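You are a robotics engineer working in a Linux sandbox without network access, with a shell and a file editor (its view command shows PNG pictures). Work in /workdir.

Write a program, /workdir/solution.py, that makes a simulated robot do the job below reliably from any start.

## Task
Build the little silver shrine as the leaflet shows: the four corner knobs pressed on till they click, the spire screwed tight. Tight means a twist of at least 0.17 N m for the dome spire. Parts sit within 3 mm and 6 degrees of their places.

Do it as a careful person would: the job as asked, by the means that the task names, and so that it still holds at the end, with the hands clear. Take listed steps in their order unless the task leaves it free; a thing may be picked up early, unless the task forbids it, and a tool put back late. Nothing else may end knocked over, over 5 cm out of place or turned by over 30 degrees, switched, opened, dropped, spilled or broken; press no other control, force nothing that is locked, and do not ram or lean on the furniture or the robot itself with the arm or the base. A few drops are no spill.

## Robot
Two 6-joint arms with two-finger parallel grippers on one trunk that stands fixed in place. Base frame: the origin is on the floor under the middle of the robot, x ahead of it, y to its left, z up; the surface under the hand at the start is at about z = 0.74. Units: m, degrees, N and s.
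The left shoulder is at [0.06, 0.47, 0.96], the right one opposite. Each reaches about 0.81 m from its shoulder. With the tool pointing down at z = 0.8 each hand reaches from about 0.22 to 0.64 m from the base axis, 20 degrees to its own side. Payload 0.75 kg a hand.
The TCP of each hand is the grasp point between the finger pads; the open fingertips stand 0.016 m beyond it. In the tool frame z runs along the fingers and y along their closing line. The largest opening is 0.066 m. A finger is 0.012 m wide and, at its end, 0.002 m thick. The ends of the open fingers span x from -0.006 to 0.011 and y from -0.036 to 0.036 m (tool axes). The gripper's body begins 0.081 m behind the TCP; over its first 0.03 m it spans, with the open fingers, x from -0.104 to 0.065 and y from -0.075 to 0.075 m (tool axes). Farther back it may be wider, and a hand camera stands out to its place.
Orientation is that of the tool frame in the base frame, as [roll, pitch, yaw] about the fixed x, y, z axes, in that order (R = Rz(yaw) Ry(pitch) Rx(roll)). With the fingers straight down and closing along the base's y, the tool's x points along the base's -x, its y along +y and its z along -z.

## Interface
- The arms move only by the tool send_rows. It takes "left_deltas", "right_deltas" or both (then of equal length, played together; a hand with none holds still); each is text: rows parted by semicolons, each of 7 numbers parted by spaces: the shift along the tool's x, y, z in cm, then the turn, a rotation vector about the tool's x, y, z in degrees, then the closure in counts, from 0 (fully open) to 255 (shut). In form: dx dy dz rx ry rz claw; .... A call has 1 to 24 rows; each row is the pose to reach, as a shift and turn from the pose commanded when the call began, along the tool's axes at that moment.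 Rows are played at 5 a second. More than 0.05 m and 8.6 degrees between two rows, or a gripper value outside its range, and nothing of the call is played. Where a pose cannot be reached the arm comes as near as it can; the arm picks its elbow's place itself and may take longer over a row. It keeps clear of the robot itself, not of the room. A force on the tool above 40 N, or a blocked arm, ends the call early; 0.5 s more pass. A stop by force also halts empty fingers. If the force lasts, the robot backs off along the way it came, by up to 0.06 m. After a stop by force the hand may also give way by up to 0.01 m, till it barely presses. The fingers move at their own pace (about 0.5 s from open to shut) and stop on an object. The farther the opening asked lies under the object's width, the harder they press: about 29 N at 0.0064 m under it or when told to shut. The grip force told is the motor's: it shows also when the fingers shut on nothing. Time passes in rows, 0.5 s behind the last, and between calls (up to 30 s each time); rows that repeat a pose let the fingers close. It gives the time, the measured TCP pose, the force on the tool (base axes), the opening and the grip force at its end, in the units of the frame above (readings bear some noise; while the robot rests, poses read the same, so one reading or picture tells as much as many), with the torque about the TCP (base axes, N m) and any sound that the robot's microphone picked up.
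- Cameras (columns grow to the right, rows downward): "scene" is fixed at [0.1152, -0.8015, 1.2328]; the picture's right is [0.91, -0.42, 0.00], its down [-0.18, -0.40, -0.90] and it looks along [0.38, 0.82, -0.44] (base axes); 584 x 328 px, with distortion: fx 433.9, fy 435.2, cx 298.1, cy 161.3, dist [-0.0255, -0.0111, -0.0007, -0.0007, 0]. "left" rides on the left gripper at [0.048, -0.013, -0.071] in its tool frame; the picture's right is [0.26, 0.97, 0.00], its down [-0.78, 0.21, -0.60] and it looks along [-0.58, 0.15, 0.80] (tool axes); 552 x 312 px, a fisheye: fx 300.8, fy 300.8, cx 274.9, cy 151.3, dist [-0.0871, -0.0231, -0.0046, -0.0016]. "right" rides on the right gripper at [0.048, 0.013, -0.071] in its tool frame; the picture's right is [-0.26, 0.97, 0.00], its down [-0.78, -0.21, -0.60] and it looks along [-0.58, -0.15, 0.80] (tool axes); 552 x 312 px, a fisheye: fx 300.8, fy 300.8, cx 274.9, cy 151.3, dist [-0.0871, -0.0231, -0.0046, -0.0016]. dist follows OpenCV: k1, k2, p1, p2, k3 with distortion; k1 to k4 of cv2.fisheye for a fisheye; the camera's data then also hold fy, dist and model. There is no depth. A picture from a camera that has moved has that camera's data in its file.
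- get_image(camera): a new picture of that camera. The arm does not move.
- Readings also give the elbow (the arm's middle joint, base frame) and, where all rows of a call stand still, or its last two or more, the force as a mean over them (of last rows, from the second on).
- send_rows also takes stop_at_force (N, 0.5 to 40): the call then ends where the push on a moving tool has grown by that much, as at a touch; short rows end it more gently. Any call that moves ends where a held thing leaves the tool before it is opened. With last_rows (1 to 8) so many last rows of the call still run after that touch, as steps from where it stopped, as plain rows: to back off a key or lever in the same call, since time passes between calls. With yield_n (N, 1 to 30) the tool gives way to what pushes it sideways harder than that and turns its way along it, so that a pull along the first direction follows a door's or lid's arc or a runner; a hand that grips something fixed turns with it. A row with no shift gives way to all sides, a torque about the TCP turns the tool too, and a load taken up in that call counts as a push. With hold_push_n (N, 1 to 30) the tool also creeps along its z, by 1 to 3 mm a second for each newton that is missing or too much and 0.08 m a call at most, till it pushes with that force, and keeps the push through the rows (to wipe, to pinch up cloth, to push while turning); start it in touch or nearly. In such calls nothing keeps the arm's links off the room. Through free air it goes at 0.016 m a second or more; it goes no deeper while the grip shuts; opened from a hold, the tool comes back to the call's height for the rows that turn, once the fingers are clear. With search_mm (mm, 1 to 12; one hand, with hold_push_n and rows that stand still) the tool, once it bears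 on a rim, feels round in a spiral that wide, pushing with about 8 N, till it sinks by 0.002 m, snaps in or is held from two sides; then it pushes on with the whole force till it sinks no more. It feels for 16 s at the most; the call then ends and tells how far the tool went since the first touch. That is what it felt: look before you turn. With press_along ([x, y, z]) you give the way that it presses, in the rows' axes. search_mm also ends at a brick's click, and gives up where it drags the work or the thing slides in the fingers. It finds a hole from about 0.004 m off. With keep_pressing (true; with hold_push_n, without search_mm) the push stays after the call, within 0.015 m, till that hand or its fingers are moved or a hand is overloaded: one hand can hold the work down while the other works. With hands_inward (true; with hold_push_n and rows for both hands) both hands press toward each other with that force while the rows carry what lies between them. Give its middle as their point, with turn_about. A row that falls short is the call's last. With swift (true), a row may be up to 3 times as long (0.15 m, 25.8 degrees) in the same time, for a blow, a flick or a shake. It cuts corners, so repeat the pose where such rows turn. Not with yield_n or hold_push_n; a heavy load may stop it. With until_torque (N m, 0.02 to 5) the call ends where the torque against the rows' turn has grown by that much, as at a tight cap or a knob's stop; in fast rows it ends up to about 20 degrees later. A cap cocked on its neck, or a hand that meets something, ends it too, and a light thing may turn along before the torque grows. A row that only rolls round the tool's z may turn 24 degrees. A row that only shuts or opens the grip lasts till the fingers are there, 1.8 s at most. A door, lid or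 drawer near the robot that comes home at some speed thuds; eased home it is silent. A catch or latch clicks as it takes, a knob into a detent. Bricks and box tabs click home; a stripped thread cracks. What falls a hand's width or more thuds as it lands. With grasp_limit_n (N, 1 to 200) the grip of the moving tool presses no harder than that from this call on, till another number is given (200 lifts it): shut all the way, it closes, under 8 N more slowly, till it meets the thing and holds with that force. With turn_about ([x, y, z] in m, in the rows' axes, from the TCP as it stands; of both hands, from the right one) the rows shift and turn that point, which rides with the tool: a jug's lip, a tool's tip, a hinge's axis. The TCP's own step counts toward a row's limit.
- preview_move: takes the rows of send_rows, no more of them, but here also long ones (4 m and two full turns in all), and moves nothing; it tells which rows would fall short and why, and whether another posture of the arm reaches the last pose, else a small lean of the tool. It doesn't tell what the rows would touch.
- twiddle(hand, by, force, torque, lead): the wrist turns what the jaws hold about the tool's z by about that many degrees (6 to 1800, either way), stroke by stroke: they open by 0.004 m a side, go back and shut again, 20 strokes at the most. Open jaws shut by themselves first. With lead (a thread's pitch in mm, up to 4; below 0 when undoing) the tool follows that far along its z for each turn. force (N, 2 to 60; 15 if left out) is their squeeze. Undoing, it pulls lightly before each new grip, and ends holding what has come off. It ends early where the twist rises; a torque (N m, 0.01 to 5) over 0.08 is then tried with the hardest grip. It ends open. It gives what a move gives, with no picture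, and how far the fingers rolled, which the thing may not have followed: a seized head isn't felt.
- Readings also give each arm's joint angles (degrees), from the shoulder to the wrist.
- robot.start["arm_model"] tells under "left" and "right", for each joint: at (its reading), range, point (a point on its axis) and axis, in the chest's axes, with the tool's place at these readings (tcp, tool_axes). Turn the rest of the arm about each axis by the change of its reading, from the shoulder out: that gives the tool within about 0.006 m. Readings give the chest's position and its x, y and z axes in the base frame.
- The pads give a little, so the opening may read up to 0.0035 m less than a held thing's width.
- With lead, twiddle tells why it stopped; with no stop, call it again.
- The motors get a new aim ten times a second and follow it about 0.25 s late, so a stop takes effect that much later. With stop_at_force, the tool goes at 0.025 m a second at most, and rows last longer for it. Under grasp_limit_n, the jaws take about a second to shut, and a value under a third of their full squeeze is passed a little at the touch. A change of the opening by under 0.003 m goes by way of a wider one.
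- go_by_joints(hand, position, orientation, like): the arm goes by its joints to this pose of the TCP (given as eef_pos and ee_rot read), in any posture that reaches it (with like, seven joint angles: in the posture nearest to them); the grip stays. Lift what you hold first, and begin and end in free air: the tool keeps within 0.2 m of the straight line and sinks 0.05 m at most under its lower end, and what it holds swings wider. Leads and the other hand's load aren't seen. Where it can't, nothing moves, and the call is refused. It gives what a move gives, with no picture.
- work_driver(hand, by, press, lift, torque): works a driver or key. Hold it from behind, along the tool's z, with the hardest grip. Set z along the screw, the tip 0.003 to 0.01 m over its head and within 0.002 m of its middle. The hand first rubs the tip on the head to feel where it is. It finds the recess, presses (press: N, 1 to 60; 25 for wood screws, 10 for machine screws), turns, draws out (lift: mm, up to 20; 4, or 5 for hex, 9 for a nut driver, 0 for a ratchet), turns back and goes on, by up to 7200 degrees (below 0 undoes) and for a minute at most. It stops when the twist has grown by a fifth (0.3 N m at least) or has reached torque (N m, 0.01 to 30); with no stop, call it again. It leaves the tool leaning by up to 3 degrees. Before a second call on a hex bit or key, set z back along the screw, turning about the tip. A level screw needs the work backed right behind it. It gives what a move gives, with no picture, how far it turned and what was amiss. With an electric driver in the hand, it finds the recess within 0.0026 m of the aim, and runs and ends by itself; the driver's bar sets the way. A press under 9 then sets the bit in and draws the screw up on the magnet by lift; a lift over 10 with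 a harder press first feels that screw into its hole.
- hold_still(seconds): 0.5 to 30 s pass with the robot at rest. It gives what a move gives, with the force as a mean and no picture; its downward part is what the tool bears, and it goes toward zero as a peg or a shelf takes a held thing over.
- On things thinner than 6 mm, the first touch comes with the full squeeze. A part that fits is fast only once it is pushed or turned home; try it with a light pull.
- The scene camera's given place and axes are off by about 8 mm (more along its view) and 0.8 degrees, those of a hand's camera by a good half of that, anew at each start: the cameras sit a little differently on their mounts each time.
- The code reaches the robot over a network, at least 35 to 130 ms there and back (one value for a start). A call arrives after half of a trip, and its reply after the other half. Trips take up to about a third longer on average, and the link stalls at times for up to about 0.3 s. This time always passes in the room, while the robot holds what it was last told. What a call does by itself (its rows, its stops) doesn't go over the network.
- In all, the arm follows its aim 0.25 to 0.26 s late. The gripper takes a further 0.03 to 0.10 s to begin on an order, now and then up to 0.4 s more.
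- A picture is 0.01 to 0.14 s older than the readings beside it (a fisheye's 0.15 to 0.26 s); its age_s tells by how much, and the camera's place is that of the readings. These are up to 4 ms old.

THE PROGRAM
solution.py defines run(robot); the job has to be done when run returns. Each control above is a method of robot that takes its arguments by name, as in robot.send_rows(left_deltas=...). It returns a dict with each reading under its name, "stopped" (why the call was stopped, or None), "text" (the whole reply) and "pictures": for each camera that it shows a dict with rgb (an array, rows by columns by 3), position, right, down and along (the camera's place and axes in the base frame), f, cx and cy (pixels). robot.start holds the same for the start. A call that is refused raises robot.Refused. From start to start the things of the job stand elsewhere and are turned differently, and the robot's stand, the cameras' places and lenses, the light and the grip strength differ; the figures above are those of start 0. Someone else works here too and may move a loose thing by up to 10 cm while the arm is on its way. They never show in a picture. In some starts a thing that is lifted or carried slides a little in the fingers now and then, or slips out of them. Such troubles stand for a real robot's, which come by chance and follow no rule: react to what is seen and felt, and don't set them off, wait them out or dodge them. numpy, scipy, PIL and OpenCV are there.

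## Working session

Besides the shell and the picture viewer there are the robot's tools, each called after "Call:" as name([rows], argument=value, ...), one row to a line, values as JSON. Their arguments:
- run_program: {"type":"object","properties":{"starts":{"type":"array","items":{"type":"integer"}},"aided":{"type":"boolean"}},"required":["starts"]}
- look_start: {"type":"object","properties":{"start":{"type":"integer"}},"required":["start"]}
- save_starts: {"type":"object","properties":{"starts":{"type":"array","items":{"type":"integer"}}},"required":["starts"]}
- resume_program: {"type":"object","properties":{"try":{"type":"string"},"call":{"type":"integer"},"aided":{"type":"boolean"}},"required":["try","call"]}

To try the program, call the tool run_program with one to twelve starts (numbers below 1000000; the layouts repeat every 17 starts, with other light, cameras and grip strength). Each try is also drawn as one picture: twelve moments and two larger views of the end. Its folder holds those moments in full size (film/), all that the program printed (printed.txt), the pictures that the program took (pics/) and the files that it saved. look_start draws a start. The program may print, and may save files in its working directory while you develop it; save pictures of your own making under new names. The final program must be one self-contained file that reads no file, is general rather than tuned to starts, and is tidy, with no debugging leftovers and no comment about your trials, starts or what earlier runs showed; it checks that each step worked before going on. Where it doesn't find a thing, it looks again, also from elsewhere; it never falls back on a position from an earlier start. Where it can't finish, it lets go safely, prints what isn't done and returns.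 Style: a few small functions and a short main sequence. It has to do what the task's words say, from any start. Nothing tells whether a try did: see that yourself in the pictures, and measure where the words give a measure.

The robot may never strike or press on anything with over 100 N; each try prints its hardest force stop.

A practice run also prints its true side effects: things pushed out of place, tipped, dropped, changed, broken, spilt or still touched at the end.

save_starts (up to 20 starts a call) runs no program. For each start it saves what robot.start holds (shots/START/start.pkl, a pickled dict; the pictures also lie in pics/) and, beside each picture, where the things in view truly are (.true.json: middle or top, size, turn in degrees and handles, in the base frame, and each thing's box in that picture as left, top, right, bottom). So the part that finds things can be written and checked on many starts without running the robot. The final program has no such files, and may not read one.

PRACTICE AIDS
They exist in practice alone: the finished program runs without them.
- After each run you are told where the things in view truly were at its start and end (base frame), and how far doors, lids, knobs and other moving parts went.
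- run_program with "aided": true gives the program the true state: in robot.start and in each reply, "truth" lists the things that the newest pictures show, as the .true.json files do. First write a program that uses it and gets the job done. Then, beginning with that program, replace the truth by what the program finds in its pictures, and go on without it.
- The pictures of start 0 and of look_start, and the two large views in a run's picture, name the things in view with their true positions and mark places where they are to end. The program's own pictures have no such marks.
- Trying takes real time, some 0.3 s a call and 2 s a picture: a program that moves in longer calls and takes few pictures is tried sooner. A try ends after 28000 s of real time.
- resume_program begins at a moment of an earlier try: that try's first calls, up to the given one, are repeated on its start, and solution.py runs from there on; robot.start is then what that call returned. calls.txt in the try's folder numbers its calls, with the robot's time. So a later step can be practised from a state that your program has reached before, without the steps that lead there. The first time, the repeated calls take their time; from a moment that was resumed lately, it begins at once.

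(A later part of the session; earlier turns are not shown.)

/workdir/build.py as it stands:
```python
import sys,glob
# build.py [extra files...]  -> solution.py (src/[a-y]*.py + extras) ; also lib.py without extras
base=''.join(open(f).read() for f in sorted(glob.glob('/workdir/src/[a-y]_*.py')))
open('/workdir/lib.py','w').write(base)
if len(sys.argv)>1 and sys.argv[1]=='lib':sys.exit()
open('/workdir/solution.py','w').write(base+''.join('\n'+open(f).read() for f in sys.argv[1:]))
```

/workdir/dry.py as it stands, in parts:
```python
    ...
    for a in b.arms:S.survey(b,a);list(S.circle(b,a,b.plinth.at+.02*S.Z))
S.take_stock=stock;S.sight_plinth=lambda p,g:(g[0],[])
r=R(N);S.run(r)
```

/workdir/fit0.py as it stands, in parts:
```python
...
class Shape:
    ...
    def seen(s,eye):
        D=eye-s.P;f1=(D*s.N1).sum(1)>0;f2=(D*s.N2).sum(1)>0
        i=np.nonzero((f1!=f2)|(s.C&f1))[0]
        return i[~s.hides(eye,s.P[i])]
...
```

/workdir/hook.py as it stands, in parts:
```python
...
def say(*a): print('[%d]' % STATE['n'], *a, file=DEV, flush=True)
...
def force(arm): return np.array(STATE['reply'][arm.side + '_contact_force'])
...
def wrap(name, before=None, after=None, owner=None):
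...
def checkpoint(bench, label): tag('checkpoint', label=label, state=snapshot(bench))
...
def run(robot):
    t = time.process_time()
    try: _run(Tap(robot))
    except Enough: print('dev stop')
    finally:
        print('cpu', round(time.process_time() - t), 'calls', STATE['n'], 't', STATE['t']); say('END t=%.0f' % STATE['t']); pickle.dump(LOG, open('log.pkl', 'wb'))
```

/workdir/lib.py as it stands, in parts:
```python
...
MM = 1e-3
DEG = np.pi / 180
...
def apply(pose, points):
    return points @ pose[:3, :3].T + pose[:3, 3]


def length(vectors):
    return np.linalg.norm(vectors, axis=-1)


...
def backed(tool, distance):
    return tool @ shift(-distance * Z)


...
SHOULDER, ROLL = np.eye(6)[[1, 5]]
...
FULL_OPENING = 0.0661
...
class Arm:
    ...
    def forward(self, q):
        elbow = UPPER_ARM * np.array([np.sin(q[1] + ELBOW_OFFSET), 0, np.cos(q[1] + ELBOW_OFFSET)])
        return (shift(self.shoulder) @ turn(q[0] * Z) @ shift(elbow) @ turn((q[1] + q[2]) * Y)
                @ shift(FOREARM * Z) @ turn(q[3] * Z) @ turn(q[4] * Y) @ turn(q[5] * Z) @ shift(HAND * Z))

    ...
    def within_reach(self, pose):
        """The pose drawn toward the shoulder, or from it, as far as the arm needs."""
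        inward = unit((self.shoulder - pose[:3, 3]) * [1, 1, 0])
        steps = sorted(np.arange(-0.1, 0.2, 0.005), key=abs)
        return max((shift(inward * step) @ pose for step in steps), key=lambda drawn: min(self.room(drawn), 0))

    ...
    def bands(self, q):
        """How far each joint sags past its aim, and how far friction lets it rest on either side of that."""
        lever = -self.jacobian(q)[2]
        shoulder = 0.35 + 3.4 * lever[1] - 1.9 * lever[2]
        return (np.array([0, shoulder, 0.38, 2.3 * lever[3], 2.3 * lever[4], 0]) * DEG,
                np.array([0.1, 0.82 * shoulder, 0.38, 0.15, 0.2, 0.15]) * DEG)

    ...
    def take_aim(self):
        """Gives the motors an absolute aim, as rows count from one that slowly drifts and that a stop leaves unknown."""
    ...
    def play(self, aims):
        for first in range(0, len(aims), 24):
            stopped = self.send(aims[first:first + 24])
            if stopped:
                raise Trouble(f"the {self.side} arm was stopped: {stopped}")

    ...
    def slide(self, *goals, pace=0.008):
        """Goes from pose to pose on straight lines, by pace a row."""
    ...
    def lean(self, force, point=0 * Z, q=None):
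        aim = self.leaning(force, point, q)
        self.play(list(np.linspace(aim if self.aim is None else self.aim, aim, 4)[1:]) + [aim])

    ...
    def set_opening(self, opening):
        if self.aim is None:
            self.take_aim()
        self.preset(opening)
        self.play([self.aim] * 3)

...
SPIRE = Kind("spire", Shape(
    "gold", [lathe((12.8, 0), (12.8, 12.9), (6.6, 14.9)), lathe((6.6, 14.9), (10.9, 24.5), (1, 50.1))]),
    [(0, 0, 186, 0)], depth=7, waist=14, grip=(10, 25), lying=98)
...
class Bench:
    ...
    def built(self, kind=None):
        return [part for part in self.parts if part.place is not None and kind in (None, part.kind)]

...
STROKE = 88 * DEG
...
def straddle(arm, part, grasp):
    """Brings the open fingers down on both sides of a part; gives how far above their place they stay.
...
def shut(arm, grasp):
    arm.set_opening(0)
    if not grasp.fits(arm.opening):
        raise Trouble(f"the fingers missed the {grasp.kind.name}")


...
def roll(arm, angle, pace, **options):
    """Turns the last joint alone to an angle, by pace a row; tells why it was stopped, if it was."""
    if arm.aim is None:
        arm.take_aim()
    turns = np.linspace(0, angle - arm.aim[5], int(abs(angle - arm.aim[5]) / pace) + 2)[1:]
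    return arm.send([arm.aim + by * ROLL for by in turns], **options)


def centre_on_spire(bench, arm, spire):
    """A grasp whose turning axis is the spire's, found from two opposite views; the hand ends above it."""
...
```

```bash
cd /workdir && export OMP_NUM_THREADS=1; cat > x_e.py <<'E'

# ---- experiment: how the twist reading depends on the press
import os
CUM = dict(on=False, tot=0, last=None, roof0=None, roof=0, yaw=0, pops=0)
def _noted(r, c, arm, reply):
    if not CUM['on'] or arm.side != 'right': return
    g = lambda k: [t for t in reply.get('truth', []) if t['name'].split()[-1] == k]
    S, R = g('spire'), g('roof')
    if R:
        CUM['roof0'] = R[0]['yaw'] if CUM['roof0'] is None else CUM['roof0']
        CUM['roof'] = (CUM['roof0'] - R[0]['yaw'] + 90) % 180 - 90
    if not S: return
    y, q = S[0]['yaw'], arm.q[5] / DEG
    if CUM['last'] is not None:
        d = -(y - CUM['last'][0]); dq = (q - CUM['last'][1]) if arm.opening < .03 else 0
        CUM['tot'] += (d - dq + 180) % 360 - 180 + dq
    CUM['last'] = (y, q); CUM['yaw'] = y
wrap('note', after=_noted, owner=Arm)
def cum(): return CUM['tot'] - CUM['roof']
def screw_tight(bench):
    checkpoint(bench, 'screw'); say('== screw t=%.0f' % STATE['t'])
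    arm, spire = bench.builder, bench.built(SPIRE)[0]
    grasp = centre_on_spire(bench, arm, spire); CUM['on'] = True
    P = 9 if int(''.join(c for c in str(arm.robot.start['right_eef_pos'][0]) if c.isdigit())) % 2 else 1
    def miss(): return apply(arm.tool, grasp.pads) - apply(spire.pose, grasp.point)
    def grip(flats=False):
        for _ in range(3):
            arm.take_aim()
            if length(miss()[:2]) < 1.2 * MM and -2 * MM < miss()[2] < 1.5 * MM: break
            straddle(arm, spire, grasp)
        if flats:
            T = arm.forward(arm.q); rel = (np.degrees(np.arctan2(T[1, 1], T[0, 1])) - CUM['yaw']) % 36
            roll(arm, arm.aim[5] + rel * DEG, 10 * DEG); arm.play([arm.aim] * 2)
        STATE['c'] = arm.q; shut(arm, grasp)
    def free():
        arm.lean(0, q=np.where(SHOULDER + ROLL, arm.q, STATE['c'])); arm.set_opening(grasp.wide); roll(arm, -STROKE, 20 * DEG)
    def fast(to):
        while cum() < to - 5:
            grip(); arm.lean(2, q=STATE['c']); stop = roll(arm, min(STROKE, arm.q[5] + (to - cum()) * DEG), 8 * DEG); free()
    def steps(label, press, n, by, until=9):
        arm.lean(press, q=np.where(ROLL, arm.aim + arm.bands(arm.q)[0], STATE['c'])); seen = []
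        for k in range(n):
            arm.play([arm.aim + by * DEG * ROLL] * 3); seen.append(arm.twist)
            say('  EXP %s %d cum %d roof %d tz %.2f lag %.2f q5 %.1f z %.1f o %.1f Fz %.1f %s' % (label, press, cum(), CUM['roof'], arm.twist, (arm.aim - arm.q)[5] / DEG, arm.q[5] / DEG, miss()[2] / MM, arm.opening / MM, force(arm)[2], STATE['reply'].get('heard') or ''))
            if abs(CUM['roof']) > 4 or miss()[2] < -4.5 * MM or (k > 1 and np.mean(seen[-3:]) > until): return False
        return True
    fast(1056); grip(True)
    for p in (1, 9, 1, 14): steps('A1', p, 6, 2)
    free(); fast(1375); grip(True)
    for p in (1, 9, 1): steps('A2', p, 7, 2)
    free(); grip(True); steps('B', P, 50, 1.3, 0.16)
    for p in (10 - P, P, 10 - P, P):
        if not steps('C', p, 4, 1, 0.29): break
    free(); roll(arm, -20 * DEG, 20 * DEG); grip(True); steps('D-', 1, 22, -1)
    free(); grip(True); steps('D+', 10 - P, 45, 1, 0.27)
    free(); bench.tight = True
    arm.set_opening(FULL_OPENING); arm.slide(backed(arm.tool, 0.02), arm.within_reach(backed(arm.tool, 0.06)))
E
python3 build.py hook.py x_e.py; sed -i 's/^S.take_stock=stock;/S.take_stock=stock;S.CUM=getattr(S,"CUM",{});/' dry.py; cat > /tmp/t.py <<'E'
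import re
s=open('/workdir/dry.py').read()
s=s.replace("r=R(N);S.run(r)","""_o=R.out
def out(s):
    o=_o(s);q=s.Q['right'][5]/S.DEG
    if s.r['right_gripper_width']<.03 and S.CUM.get('on'):s.y=getattr(s,'y',0)-(q-s.q5)
    s.q5=q;o['truth']=[dict(name='dome spire',yaw=(getattr(s,'y',0)+180)%360-180,centre=[0,0,0],tilt=0)];return o
R.out=out
r=R(N);S.run(r)""")
open('/workdir/dry2.py','w').write(s)
E
python3 /tmp/t.py; python3 dry2.py 10; grep -a EXP /tmp/d10/dev.txt | awk 'NR%9==1' | head -30; python3 -c "
import pickle
for n in range(17):print(pickle.load(open(f'shots/{n}/start.pkl','rb'))['right_eef_pos'][0],end=' ')"
```

```text
The shrine is built.
cpu 45 calls 802 t 1246.8000000000027
[563]   EXP A1 1 cum 1056 roof 0 tz -0.02 lag 0.15 q5 -68.4 z -0.0 o 24.0 Fz 0.1 
[573]   EXP A1 9 cum 1074 roof 0 tz -0.02 lag 0.15 q5 -50.4 z -0.0 o 24.0 Fz 0.1 
[584]   EXP A1 14 cum 1092 roof 0 tz -0.02 lag 0.15 q5 -32.4 z -0.0 o 24.0 Fz 0.1 
[615]   EXP A2 1 cum 1382 roof 0 tz -0.02 lag 0.15 q5 -65.9 z -0.0 o 24.0 Fz 0.1 
[625]   EXP A2 9 cum 1400 roof 0 tz -0.02 lag 0.15 q5 -47.9 z -0.0 o 24.0 Fz 0.1 
[643]   EXP B 9 cum 1418 roof 0 tz -0.02 lag 0.15 q5 -66.6 z -0.0 o 24.0 Fz 0.1 
[652]   EXP B 9 cum 1429 roof 0 tz -0.02 lag 0.15 q5 -54.9 z -0.0 o 24.0 Fz 0.1 
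[661]   EXP B 9 cum 1441 roof 0 tz -0.02 lag 0.15 q5 -43.2 z -0.0 o 24.0 Fz 0.1 
[670]   EXP B 9 cum 1453 roof 0 tz -0.02 lag 0.15 q5 -31.5 z -0.0 o 24.0 Fz 0.1 
[679]   EXP B 9 cum 1464 roof 0 tz -0.02 lag 0.15 q5 -19.8 z -0.0 o 24.0 Fz 0.1 
[688]   EXP B 9 cum 1476 roof 0 tz -0.02 lag 0.15 q5 -8.1 z -0.0 o 24.0 Fz 0.1 
[699]   EXP C 9 cum 1486 roof 0 tz -0.02 lag 0.15 q5 2.1 z -0.0 o 24.0 Fz 0.1 
[710]   EXP C 9 cum 1495 roof 0 tz -0.02 lag 0.15 q5 11.1 z -0.0 o 24.0 Fz 0.1 
[728]   EXP D- 1 cum 1491 roof 0 tz -0.02 lag -0.15 q5 6.7 z -0.0 o 24.0 Fz 0.1 
[737]   EXP D- 1 cum 1482 roof 0 tz -0.02 lag -0.15 q5 -2.3 z -0.0 o 24.0 Fz 0.1 
[754]   EXP D+ 1 cum 1479 roof 0 tz -0.02 lag 0.15 q5 -77.6 z -0.0 o 24.0 Fz 0.1 
[763]   EXP D+ 1 cum 1488 roof 0 tz -0.02 lag 0.15 q5 -68.6 z -0.0 o 24.0 Fz 0.1 
[772]   EXP D+ 1 cum 1497 roof 0 tz -0.02 lag 0.15 q5 -59.6 z -0.0 o 24.0 Fz 0.1 
[781]   EXP D+ 1 cum 1506 roof 0 tz -0.02 lag 0.15 q5 -50.6 z -0.0 o 24.0 Fz 0.1 
[790]   EXP D+ 1 cum 1515 roof 0 tz -0.02 lag 0.15 q5 -41.6 z -0.0 o 24.0 Fz 0.1 
0.4185 0.3252 0.3556 0.361 0.3076 0.2999 0.3525 0.3228 0.3159 0.3264 0.3531 0.3514 0.388 0.3799 0.3632 0.2876 0.364 
```

Call:
run_program(starts=[51,53,56,58,60,63,65,66,69,72], aided=true)

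```text
start 51: the program ran to its end; ended at 1702 s after 1172 calls; force stops 0; side effects: none; picture: runs/022_start51/film.png
truly, at the start (base frame, m): shrine plinth middle [0.388, -0.174, 0.771], turned 116.0 degrees; lotus seat middle [0.438, 0.074, 0.762], turned -141.0 degrees; arched panel middle [0.565, -0.29, 0.796], turned -90.0 degrees; side railing middle [0.58, -0.385, 0.775], turned -90.0 degrees; side railing middle [0.59, -0.035, 0.775], turned -90.0 degrees; shrine pillar middle [0.375, -0.29, 0.81], turned -90.0 degrees; shrine pillar middle [0.375, -0.35, 0.81], turned -90.0 degrees; shrine pillar middle [0.445, -0.29, 0.81], turned -90.0 degrees; shrine pillar middle [0.445, -0.35, 0.81], turned -90.0 degrees; shrine roof middle [0.577, 0.077, 0.787], turned -91.0 degrees; fluted dome middle [0.314, 0.109, 0.771], turned -149.0 degrees; corner knob middle [0.477, -0.357, 0.765], turned -80.0 degrees; corner knob middle [0.411, -0.315, 0.765], turned -46.0 degrees; corner knob middle [0.439, -0.383, 0.765], turned 126.0 degrees; corner knob middle [0.596, -0.282, 0.765], turned -18.0 degrees; dome spire middle [0.443, -0.042, 0.777], turned -155.0 degrees
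truly, at the end (base frame, m): shrine plinth middle [0.388, -0.174, 0.771], turned 116.0 degrees; lotus seat middle [0.384, -0.176, 0.786], turned 65.0 degrees; arched panel middle [0.344, -0.195, 0.82], turned -63.0 degrees; side railing middle [0.358, -0.132, 0.799], turned -154.0 degrees; side railing middle [0.402, -0.223, 0.799], turned 26.0 degrees; shrine pillar middle [0.393, -0.119, 0.834], turned 144.0 degrees; shrine pillar middle [0.367, -0.236, 0.834], turned -18.0 degrees; shrine pillar middle [0.326, -0.152, 0.834], turned -153.0 degrees; shrine pillar middle [0.434, -0.204, 0.834], turned 40.0 degrees; shrine roof middle [0.38, -0.178, 0.911], turned -65.0 degrees; fluted dome middle [0.38, -0.178, 0.915], turned 129.0 degrees; corner knob middle [0.393, -0.119, 0.895], turned -157.0 degrees; corner knob middle [0.326, -0.152, 0.895], turned 41.0 degrees; corner knob middle [0.434, -0.204, 0.895], turned -157.0 degrees; corner knob middle [0.367, -0.236, 0.895], turned 38.0 degrees; dome spire middle [0.38, -0.178, 0.959], turned 31.0 degrees
Trouble: the corner knob is not where it was
The shrine is built.
cpu 144 calls 1172 t 1702.3

start 53: the program ran to its end; ended at 1882 s after 1257 calls; force stops 0; side effects: none; picture: runs/022_start53/film.png
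truly, at the start (base frame, m): shrine plinth middle [0.436, -0.15, 0.771], turned -90.0 degrees; lotus seat middle [0.318, -0.263, 0.762], turned 103.0 degrees; arched panel middle [0.565, -0.29, 0.796], turned -90.0 degrees; side railing middle [0.58, -0.385, 0.775], turned -90.0 degrees; side railing middle [0.59, -0.035, 0.775], turned -90.0 degrees; shrine pillar middle [0.375, -0.29, 0.81], turned -90.0 degrees; shrine pillar middle [0.375, -0.35, 0.81], turned -90.0 degrees; shrine pillar middle [0.445, -0.29, 0.81], turned -90.0 degrees; shrine pillar middle [0.445, -0.35, 0.81], turned -90.0 degrees; shrine roof middle [0.487, 0.021, 0.787], turned -31.0 degrees; fluted dome middle [0.328, 0.182, 0.767], turned 1.0 degrees; corner knob middle [0.334, -0.199, 0.765], turned -122.0 degrees; corner knob middle [0.496, -0.271, 0.765], turned -27.0 degrees; corner knob middle [0.638, -0.304, 0.753], turned 18.0 degrees; corner knob middle [0.375, -0.251, 0.765], turned 16.0 degrees; dome spire middle [0.439, 0.221, 0.75], turned 144.0 degrees
truly, at the end (base frame, m): shrine plinth middle [0.436, -0.15, 0.771], turned -90.0 degrees; lotus seat middle [0.441, -0.15, 0.786], turned -2.0 degrees; arched panel middle [0.485, -0.15, 0.82], turned -90.0 degrees; side railing middle [0.445, -0.2, 0.799], turned 180.0 degrees; side railing middle [0.445, -0.1, 0.799], turned 180.0 degrees; shrine pillar middle [0.408, -0.103, 0.834], turned -166.0 degrees; shrine pillar middle [0.482, -0.197, 0.834], turned 15.0 degrees; shrine pillar middle [0.408, -0.197, 0.834], turned -74.0 degrees; shrine pillar middle [0.483, -0.103, 0.834], turned 150.0 degrees; shrine roof middle [0.444, -0.149, 0.911], turned -90.0 degrees; fluted dome middle [0.444, -0.149, 0.915], turned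 105.0 degrees; corner knob middle [0.408, -0.103, 0.895], turned 25.0 degrees; corner knob middle [0.483, -0.103, 0.895], turned -132.0 degrees; corner knob middle [0.482, -0.197, 0.895], turned 143.0 degrees; corner knob middle [0.408, -0.197, 0.895], turned -1.0 degrees; dome spire middle [0.444, -0.149, 0.959], turned -165.0 degrees
Trouble: the spire slipped out
The shrine is built.
cpu 188 calls 1257 t 1881.4

start 56: the program ran to its end; ended at 1791 s after 1259 calls; force stops 0; side effects: none; picture: runs/022_start56/film.png
truly, at the start (base frame, m): shrine plinth middle [0.391, -0.183, 0.771], turned 2.0 degrees; lotus seat middle [0.582, -0.179, 0.759], turned 178.0 degrees; arched panel middle [0.515, -0.29, 0.796], turned -90.0 degrees; side railing middle [0.53, -0.385, 0.775], turned -90.0 degrees; side railing middle [0.54, -0.035, 0.775], turned -90.0 degrees; shrine pillar middle [0.325, -0.29, 0.81], turned -90.0 degrees; shrine pillar middle [0.325, -0.35, 0.81], turned -90.0 degrees; shrine pillar middle [0.395, -0.29, 0.81], turned -90.0 degrees; shrine pillar middle [0.395, -0.35, 0.81], turned -90.0 degrees; shrine roof middle [0.344, 0.192, 0.784], turned -52.0 degrees; fluted dome middle [0.316, 0.034, 0.771], turned 170.0 degrees; corner knob middle [0.265, -0.318, 0.765], turned -105.0 degrees; corner knob middle [0.592, -0.349, 0.748], turned 110.0 degrees; corner knob middle [0.263, -0.235, 0.765], turned 2.0 degrees; corner knob middle [0.325, -0.483, 0.753], turned 19.0 degrees; dome spire middle [0.278, -0.083, 0.777], turned 40.0 degrees
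truly, at the end (base frame, m): shrine plinth middle [0.392, -0.183, 0.771], turned 2.0 degrees; lotus seat middle [0.392, -0.177, 0.786], turned -60.0 degrees; arched panel middle [0.39, -0.134, 0.82], turned -178.0 degrees; side railing middle [0.342, -0.175, 0.799], turned -88.0 degrees; side railing middle [0.441, -0.173, 0.799], turned -90.0 degrees; shrine pillar middle [0.44, -0.209, 0.834], turned 15.0 degrees; shrine pillar middle [0.437, -0.136, 0.834], turned 76.0 degrees; shrine pillar middle [0.346, -0.212, 0.834], turned -75.0 degrees; shrine pillar middle [0.343, -0.138, 0.834], turned -132.0 degrees; shrine roof middle [0.391, -0.174, 0.911], turned -178.0 degrees; fluted dome middle [0.391, -0.174, 0.915], turned 157.0 degrees; corner knob middle [0.437, -0.136, 0.895], turned 7.0 degrees; corner knob middle [0.346, -0.212, 0.895], turned -180.0 degrees; corner knob middle [0.343, -0.138, 0.895], turned 76.0 degrees; corner knob middle [0.44, -0.209, 0.895], turned -119.0 degrees; dome spire middle [0.391, -0.174, 0.959], turned -58.0 degrees
Trouble: the spire slipped out
The shrine is built.
cpu 173 calls 1259 t 1790.6

start 58: the program ran to its end; ended at 1522 s after 988 calls; force stops 1, the hardest at 47 N; side effects: none; picture: runs/022_start58/film.png
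truly, at the start (base frame, m): shrine plinth middle [0.371, -0.235, 0.771], turned 12.0 degrees; lotus seat middle [0.336, -0.055, 0.762], turned -70.0 degrees; arched panel middle [0.565, -0.34, 0.796], turned -90.0 degrees; side railing middle [0.58, -0.435, 0.775], turned -90.0 degrees; side railing middle [0.59, -0.085, 0.775], turned -90.0 degrees; shrine pillar middle [0.375, -0.34, 0.81], turned -90.0 degrees; shrine pillar middle [0.375, -0.4, 0.81], turned -90.0 degrees; shrine pillar middle [0.445, -0.34, 0.81], turned -90.0 degrees; shrine pillar middle [0.445, -0.4, 0.81], turned -90.0 degrees; shrine roof middle [0.395, 0.147, 0.784], turned -41.0 degrees; fluted dome middle [0.569, -0.231, 0.771], turned 67.0 degrees; corner knob middle [0.47, -0.535, 0.753], turned -59.0 degrees; corner knob middle [0.285, -0.411, 0.748], turned -93.0 degrees; corner knob middle [0.502, -0.37, 0.765], turned -61.0 degrees; corner knob middle [0.509, -0.439, 0.765], turned -97.0 degrees; dome spire middle [0.336, 0.025, 0.777], turned -18.0 degrees
truly, at the end (base frame, m): shrine plinth middle [0.371, -0.235, 0.771], turned 12.0 degrees; arched panel middle [0.361, -0.187, 0.82], turned -168.0 degrees; side railing middle [0.418, -0.216, 0.799], turned -79.0 degrees; side railing middle [0.321, -0.236, 0.799], turned -78.0 degrees; shrine pillar middle [0.33, -0.273, 0.834], turned -77.0 degrees; shrine pillar middle [0.412, -0.175, 0.835], turned 91.0 degrees; shrine pillar middle [0.423, -0.253, 0.834], turned 42.0 degrees; shrine pillar middle [0.32, -0.195, 0.835], turned -124.0 degrees; shrine roof middle [0.377, -0.211, 0.918], turned -167.0 degrees; fluted dome middle [0.569, -0.231, 0.771], turned 67.0 degrees; corner knob middle [0.347, -0.053, 0.76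], turned -49.0 degrees; corner knob middle [0.428, -0.116, 0.76], turned -157.0 degrees; corner knob middle [0.402, -0.083, 0.759], turned -176.0 degrees; dome spire middle [0.336, 0.025, 0.777], turned -18.0 degrees; green work board middle [0.465, -0.2, 0.753], turned -90.0 degrees; shrine leaflet middle [0.779, -0.222, 0.873], turned -84.0 degrees
Trouble: the right arm was stopped: stopped in row 4 (right hand): the force on the tool passed its limit at 47 N (the readings are from after the stop); the commanded pose is now the measured one
Trouble: the roof is not where it was
Trouble: the fingers missed the corner knob
Trouble: the fingers missed the corner knob
Trouble: the fingers missed the corner knob
Trouble: the fingers missed the corner knob
dev stop
cpu 203 calls 988 t 1522.0

start 60: the program ran to its end; ended at 1772 s after 1182 calls; force stops 0; side effects: none; picture: runs/022_start60/film.png
truly, at the start (base frame, m): shrine plinth middle [0.44, -0.087, 0.771], turned -169.0 degrees; lotus seat middle [0.378, 0.123, 0.762], turned 80.0 degrees; arched panel middle [0.515, -0.29, 0.796], turned -90.0 degrees; side railing middle [0.53, -0.385, 0.775], turned -90.0 degrees; side railing middle [0.54, -0.035, 0.775], turned -90.0 degrees; shrine pillar middle [0.325, -0.29, 0.81], turned -90.0 degrees; shrine pillar middle [0.325, -0.35, 0.81], turned -90.0 degrees; shrine pillar middle [0.395, -0.29, 0.81], turned -90.0 degrees; shrine pillar middle [0.395, -0.35, 0.81], turned -90.0 degrees; shrine roof middle [0.475, 0.085, 0.787], turned -90.0 degrees; fluted dome middle [0.29, 0.01, 0.771], turned 41.0 degrees; corner knob middle [0.446, -0.299, 0.765], turned 108.0 degrees; corner knob middle [0.287, -0.202, 0.765], turned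 100.0 degrees; corner knob middle [0.31, -0.255, 0.765], turned -94.0 degrees; corner knob middle [0.358, -0.325, 0.765], turned -87.0 degrees; dome spire middle [0.274, -0.096, 0.777], turned -14.0 degrees
truly, at the end (base frame, m): shrine plinth middle [0.44, -0.087, 0.771], turned -169.0 degrees; lotus seat middle [0.441, -0.092, 0.786], turned 0.0 degrees; arched panel middle [0.449, -0.136, 0.82], turned -169.0 degrees; side railing middle [0.491, -0.087, 0.799], turned -79.0 degrees; side railing middle [0.393, -0.106, 0.799], turned 101.0 degrees; shrine pillar middle [0.403, -0.141, 0.834], turned -64.0 degrees; shrine pillar middle [0.389, -0.069, 0.834], turned -139.0 degrees; shrine pillar middle [0.495, -0.124, 0.834], turned 55.0 degrees; shrine roof middle [0.442, -0.096, 0.911], turned -171.0 degrees; fluted dome middle [0.442, -0.097, 0.915], turned 79.0 degrees; corner knob middle [0.389, -0.069, 0.895], turned 4.0 degrees; corner knob middle [0.403, -0.141, 0.895], turned -146.0 degrees; dome spire middle [0.442, -0.096, 0.959], turned -141.0 degrees; blue work t-shirt middle [0.599, 0.29, 0.79]; green work board middle [0.415, -0.15, 0.753], turned -90.0 degrees
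The shrine is built.
cpu 133 calls 1182 t 1772.4

start 63: the program ran to its end; ended at 1688 s after 1206 calls; force stops 0; side effects: none; picture: runs/022_start63/film.png
truly, at the start (base frame, m): shrine plinth middle [0.442, -0.147, 0.771], turned -13.0 degrees; lotus seat middle [0.412, -0.022, 0.762], turned -7.0 degrees; arched panel middle [0.565, -0.29, 0.796], turned -90.0 degrees; side railing middle [0.58, -0.385, 0.775], turned -90.0 degrees; side railing middle [0.59, -0.035, 0.775], turned -90.0 degrees; shrine pillar middle [0.375, -0.29, 0.81], turned -90.0 degrees; shrine pillar middle [0.375, -0.35, 0.81], turned -90.0 degrees; shrine pillar middle [0.445, -0.29, 0.81], turned -90.0 degrees; shrine pillar middle [0.445, -0.35, 0.81], turned -90.0 degrees; shrine roof middle [0.449, 0.082, 0.787], turned 4.0 degrees; fluted dome middle [0.439, 0.208, 0.759], turned 62.0 degrees; corner knob middle [0.605, -0.243, 0.765], turned 104.0 degrees; corner knob middle [0.296, -0.238, 0.753], turned -47.0 degrees; corner knob middle [0.351, -0.255, 0.765], turned -119.0 degrees; corner knob middle [0.359, -0.516, 0.753], turned 164.0 degrees; dome spire middle [0.332, 0.123, 0.777], turned 159.0 degrees
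truly, at the end (base frame, m): shrine plinth middle [0.442, -0.147, 0.771], turned -13.0 degrees; lotus seat middle [0.443, -0.142, 0.786], turned 10.0 degrees; arched panel middle [0.454, -0.099, 0.82], turned 167.0 degrees; side railing middle [0.396, -0.126, 0.799], turned -103.0 degrees; shrine pillar middle [0.499, -0.113, 0.834], turned 62.0 degrees; shrine pillar middle [0.39, -0.164, 0.834], turned -73.0 degrees; shrine pillar middle [0.407, -0.092, 0.834], turned -150.0 degrees; shrine roof middle [0.444, -0.138, 0.911], turned -14.0 degrees; fluted dome middle [0.443, -0.139, 0.915], turned -27.0 degrees; corner knob middle [0.482, -0.185, 0.895], turned -166.0 degrees; corner knob middle [0.39, -0.164, 0.895], turned -16.0 degrees; corner knob middle [0.407, -0.092, 0.895], turned -97.0 degrees; corner knob middle [0.499, -0.113, 0.895], turned 15.0 degrees; dome spire middle [0.444, -0.138, 0.959], turned 60.0 degrees
The shrine is built.
cpu 126 calls 1206 t 1687.5

start 65: the program ran to its end; ended at 2069 s after 1365 calls; force stops 0; side effects: none; picture: runs/022_start65/film.png
truly, at the start (base frame, m): shrine plinth middle [0.48, -0.18, 0.771], turned -78.0 degrees; lotus seat middle [0.352, -0.253, 0.762], turned -54.0 degrees; arched panel middle [0.565, -0.34, 0.796], turned -90.0 degrees; side railing middle [0.58, -0.435, 0.775], turned -90.0 degrees; side railing middle [0.59, -0.085, 0.775], turned -90.0 degrees; shrine pillar middle [0.375, -0.34, 0.81], turned -90.0 degrees; shrine pillar middle [0.375, -0.4, 0.81], turned -90.0 degrees; shrine pillar middle [0.445, -0.34, 0.81], turned -90.0 degrees; shrine pillar middle [0.445, -0.4, 0.81], turned -90.0 degrees; shrine roof middle [0.525, 0.035, 0.787],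 turned -90.0 degrees; fluted dome middle [0.354, 0.155, 0.759], turned -136.0 degrees; corner knob middle [0.476, -0.358, 0.765], turned 79.0 degrees; corner knob middle [0.324, -0.403, 0.765], turned -18.0 degrees; corner knob middle [0.652, -0.344, 0.747], turned -4.0 degrees; corner knob middle [0.288, -0.43, 0.753], turned 131.0 degrees; dome spire middle [0.452, 0.191, 0.75], turned 33.0 degrees
truly, at the end (base frame, m): shrine plinth middle [0.48, -0.18, 0.771], turned -78.0 degrees; lotus seat middle [0.485, -0.178, 0.786], turned -101.0 degrees; arched panel middle [0.528, -0.17, 0.82], turned -78.0 degrees; side railing middle [0.479, -0.129, 0.799], turned -169.0 degrees; shrine pillar middle [0.462, -0.231, 0.834], turned -63.0 degrees; shrine pillar middle [0.516, -0.124, 0.834], turned 146.0 degrees; shrine pillar middle [0.443, -0.139, 0.834], turned -140.0 degrees; shrine roof middle [0.489, -0.178, 0.911], turned -80.0 degrees; fluted dome middle [0.49, -0.178, 0.915], turned -95.0 degrees; corner knob middle [0.516, -0.124, 0.895], turned -140.0 degrees; corner knob middle [0.462, -0.231, 0.895], turned 16.0 degrees; corner knob middle [0.443, -0.139, 0.895], turned 105.0 degrees; dome spire middle [0.489, -0.178, 0.959], turned 7.0 degrees; green work board middle [0.465, -0.2, 0.753], turned -90.0 degrees
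Trouble: the right arm was stopped: out of reach
The shrine is built.
cpu 240 calls 1365 t 2069.1

start 66: the program ran to its end; ended at 1635 s after 1131 calls; force stops 0; side effects: none; picture: runs/022_start66/film.png
truly, at the start (base frame, m): shrine plinth middle [0.536, -0.203, 0.771], turned 13.0 degrees; lotus seat middle [0.316, 0.04, 0.762], turned -115.0 degrees; arched panel middle [0.565, -0.34, 0.796], turned -90.0 degrees; side railing middle [0.58, -0.435, 0.775], turned -90.0 degrees; side railing middle [0.59, -0.085, 0.775], turned -90.0 degrees; shrine pillar middle [0.375, -0.34, 0.81], turned -90.0 degrees; shrine pillar middle [0.375, -0.4, 0.81], turned -90.0 degrees; shrine pillar middle [0.445, -0.34, 0.81], turned -90.0 degrees; shrine pillar middle [0.445, -0.4, 0.81], turned -90.0 degrees; shrine roof middle [0.5, -0.011, 0.787], turned -80.0 degrees; fluted dome middle [0.385, 0.005, 0.771], turned -90.0 degrees; corner knob middle [0.313, -0.278, 0.765], turned 49.0 degrees; corner knob middle [0.532, -0.411, 0.765], turned 79.0 degrees; corner knob middle [0.34, -0.351, 0.765], turned 141.0 degrees; corner knob middle [0.424, -0.565, 0.753], turned 96.0 degrees; dome spire middle [0.418, 0.141, 0.765], turned -145.0 degrees
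truly, at the end (base frame, m): shrine plinth middle [0.466, -0.208, 0.771], turned 15.0 degrees; lotus seat middle [0.465, -0.203, 0.786], turned -126.0 degrees; arched panel middle [0.454, -0.16, 0.82], turned -165.0 degrees; side railing middle [0.415, -0.212, 0.799], turned -75.0 degrees; shrine pillar middle [0.409, -0.175, 0.834], turned -134.0 degrees; shrine pillar middle [0.428, -0.247, 0.834], turned -75.0 degrees; shrine pillar middle [0.5, -0.151, 0.834], turned 89.0 degrees; shrine roof middle [0.464, -0.199, 0.911], turned -166.0 degrees; fluted dome middle [0.464, -0.2, 0.915], turned -91.0 degrees; corner knob middle [0.428, -0.247, 0.895], turned 23.0 degrees; corner knob middle [0.5, -0.151, 0.895], turned -33.0 degrees; corner knob middle [0.409, -0.175, 0.895], turned 119.0 degrees; corner knob middle [0.519, -0.222, 0.895], turned -92.0 degrees; dome spire middle [0.464, -0.199, 0.959], turned -56.0 degrees; green work board middle [0.465, -0.2, 0.753], turned -90.0 degrees
Trouble: the right arm was stopped: stopped in row 4 (right hand): the held thing left the tool; the commanded pose is now the measured one
The shrine is built.
cpu 172 calls 1131 t 1635.2

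start 69: the program ran to its end; ended at 1659 s after 1168 calls; force stops 1, the hardest at 40 N; side effects: none; picture: runs/022_start69/film.png
truly, at the start (base frame, m): shrine plinth middle [0.398, -0.226, 0.771], turned 165.0 degrees; lotus seat middle [0.316, 0.069, 0.762], turned 178.0 degrees; arched panel middle [0.515, -0.34, 0.796], turned -90.0 degrees; side railing middle [0.53, -0.435, 0.775], turned -90.0 degrees; side railing middle [0.54, -0.085, 0.775], turned -90.0 degrees; shrine pillar middle [0.325, -0.34, 0.81], turned -90.0 degrees; shrine pillar middle [0.325, -0.4, 0.81], turned -90.0 degrees; shrine pillar middle [0.395, -0.34, 0.81], turned -90.0 degrees; shrine pillar middle [0.395, -0.4, 0.81], turned -90.0 degrees; shrine roof middle [0.521, 0.039, 0.787], turned 4.0 degrees; fluted dome middle [0.394, -0.023, 0.771], turned -32.0 degrees; corner knob middle [0.27, -0.171, 0.765], turned 171.0 degrees; corner knob middle [0.541, -0.304, 0.765], turned -85.0 degrees; corner knob middle [0.435, -0.428, 0.765], turned 27.0 degrees; corner knob middle [0.59, -0.16, 0.753], turned 54.0 degrees; dome spire middle [0.328, 0.165, 0.75], turned -167.0 degrees
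truly, at the end (base frame, m): shrine plinth middle [0.398, -0.226, 0.771], turned 165.0 degrees; lotus seat middle [0.397, -0.231, 0.786], turned 164.0 degrees; arched panel middle [0.386, -0.273, 0.82], turned 165.0 degrees; side railing middle [0.445, -0.248, 0.799], turned -105.0 degrees; side railing middle [0.348, -0.222, 0.799], turned 75.0 degrees; shrine pillar middle [0.361, -0.187, 0.834], turned -165.0 degrees; shrine pillar middle [0.451, -0.212, 0.834], turned 75.0 degrees; shrine pillar middle [0.341, -0.258, 0.834], turned -91.0 degrees; shrine pillar middle [0.432, -0.283, 0.834], turned 31.0 degrees; shrine roof middle [0.396, -0.235, 0.911], turned -17.0 degrees; fluted dome middle [0.396, -0.235, 0.915], turned -63.0 degrees; corner knob middle [0.361, -0.187, 0.895], turned 9.0 degrees; corner knob middle [0.432, -0.283, 0.895], turned 8.0 degrees; corner knob middle [0.451, -0.212, 0.895], turned -149.0 degrees; corner knob middle [0.341, -0.258, 0.895], turned 83.0 degrees; dome spire middle [0.396, -0.235, 0.959], turned -77.0 degrees
Trouble: the left arm was stopped: stopped in row 1 (left hand): the force on the tool passed its limit at 40 N (the readings are from after the stop); the commanded pose is now the measured one
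The shrine is built.
cpu 148 calls 1168 t 1659.4

start 72: the program ran to its end; ended at 1781 s after 1239 calls; force stops 0; side effects: none; picture: runs/022_start72/film.png
truly, at the start (base frame, m): shrine plinth middle [0.452, -0.143, 0.771], turned -90.0 degrees; lotus seat middle [0.275, -0.176, 0.762], turned -151.0 degrees; arched panel middle [0.515, -0.34, 0.796], turned -90.0 degrees; side railing middle [0.53, -0.435, 0.775], turned -90.0 degrees; side railing middle [0.54, -0.085, 0.775], turned -90.0 degrees; shrine pillar middle [0.325, -0.34, 0.81], turned -90.0 degrees; shrine pillar middle [0.325, -0.4, 0.81], turned -90.0 degrees; shrine pillar middle [0.395, -0.34, 0.81], turned -90.0 degrees; shrine pillar middle [0.395, -0.4, 0.81], turned -90.0 degrees; shrine roof middle [0.475, 0.035, 0.787], turned -90.0 degrees; fluted dome middle [0.347, 0.072, 0.771], turned 117.0 degrees; corner knob middle [0.585, -0.42, 0.753], turned 41.0 degrees; corner knob middle [0.499, -0.27, 0.765], turned -44.0 degrees; corner knob middle [0.364, -0.539, 0.748], turned -180.0 degrees; corner knob middle [0.354, -0.201, 0.765], turned -71.0 degrees; dome spire middle [0.313, 0.14, 0.765], turned 103.0 degrees
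truly, at the end (base frame, m): shrine plinth middle [0.433, -0.159, 0.771], turned -94.0 degrees; lotus seat middle [0.438, -0.16, 0.786], turned -154.0 degrees; arched panel middle [0.482, -0.162, 0.82], turned -94.0 degrees; side railing middle [0.439, -0.21, 0.799], turned 176.0 degrees; side railing middle [0.446, -0.11, 0.799], turned 176.0 degrees; shrine pillar middle [0.476, -0.21, 0.834], turned -7.0 degrees; shrine pillar middle [0.483, -0.116, 0.834], turned 146.0 degrees; shrine pillar middle [0.402, -0.204, 0.834], turned -64.0 degrees; shrine pillar middle [0.409, -0.11, 0.834], turned -153.0 degrees; shrine roof middle [0.443, -0.159, 0.911], turned -95.0 degrees; fluted dome middle [0.443, -0.159, 0.915], turned 97.0 degrees; corner knob middle [0.409, -0.11, 0.895], turned 10.0 degrees; corner knob middle [0.483, -0.116, 0.895], turned -91.0 degrees; corner knob middle [0.402, -0.204, 0.895], turned -168.0 degrees; corner knob middle [0.476, -0.21, 0.895], turned 44.0 degrees; green work board middle [0.415, -0.2, 0.753], turned -90.0 degrees
The shrine is built.
cpu 136 calls 1239 t 1780.7
```

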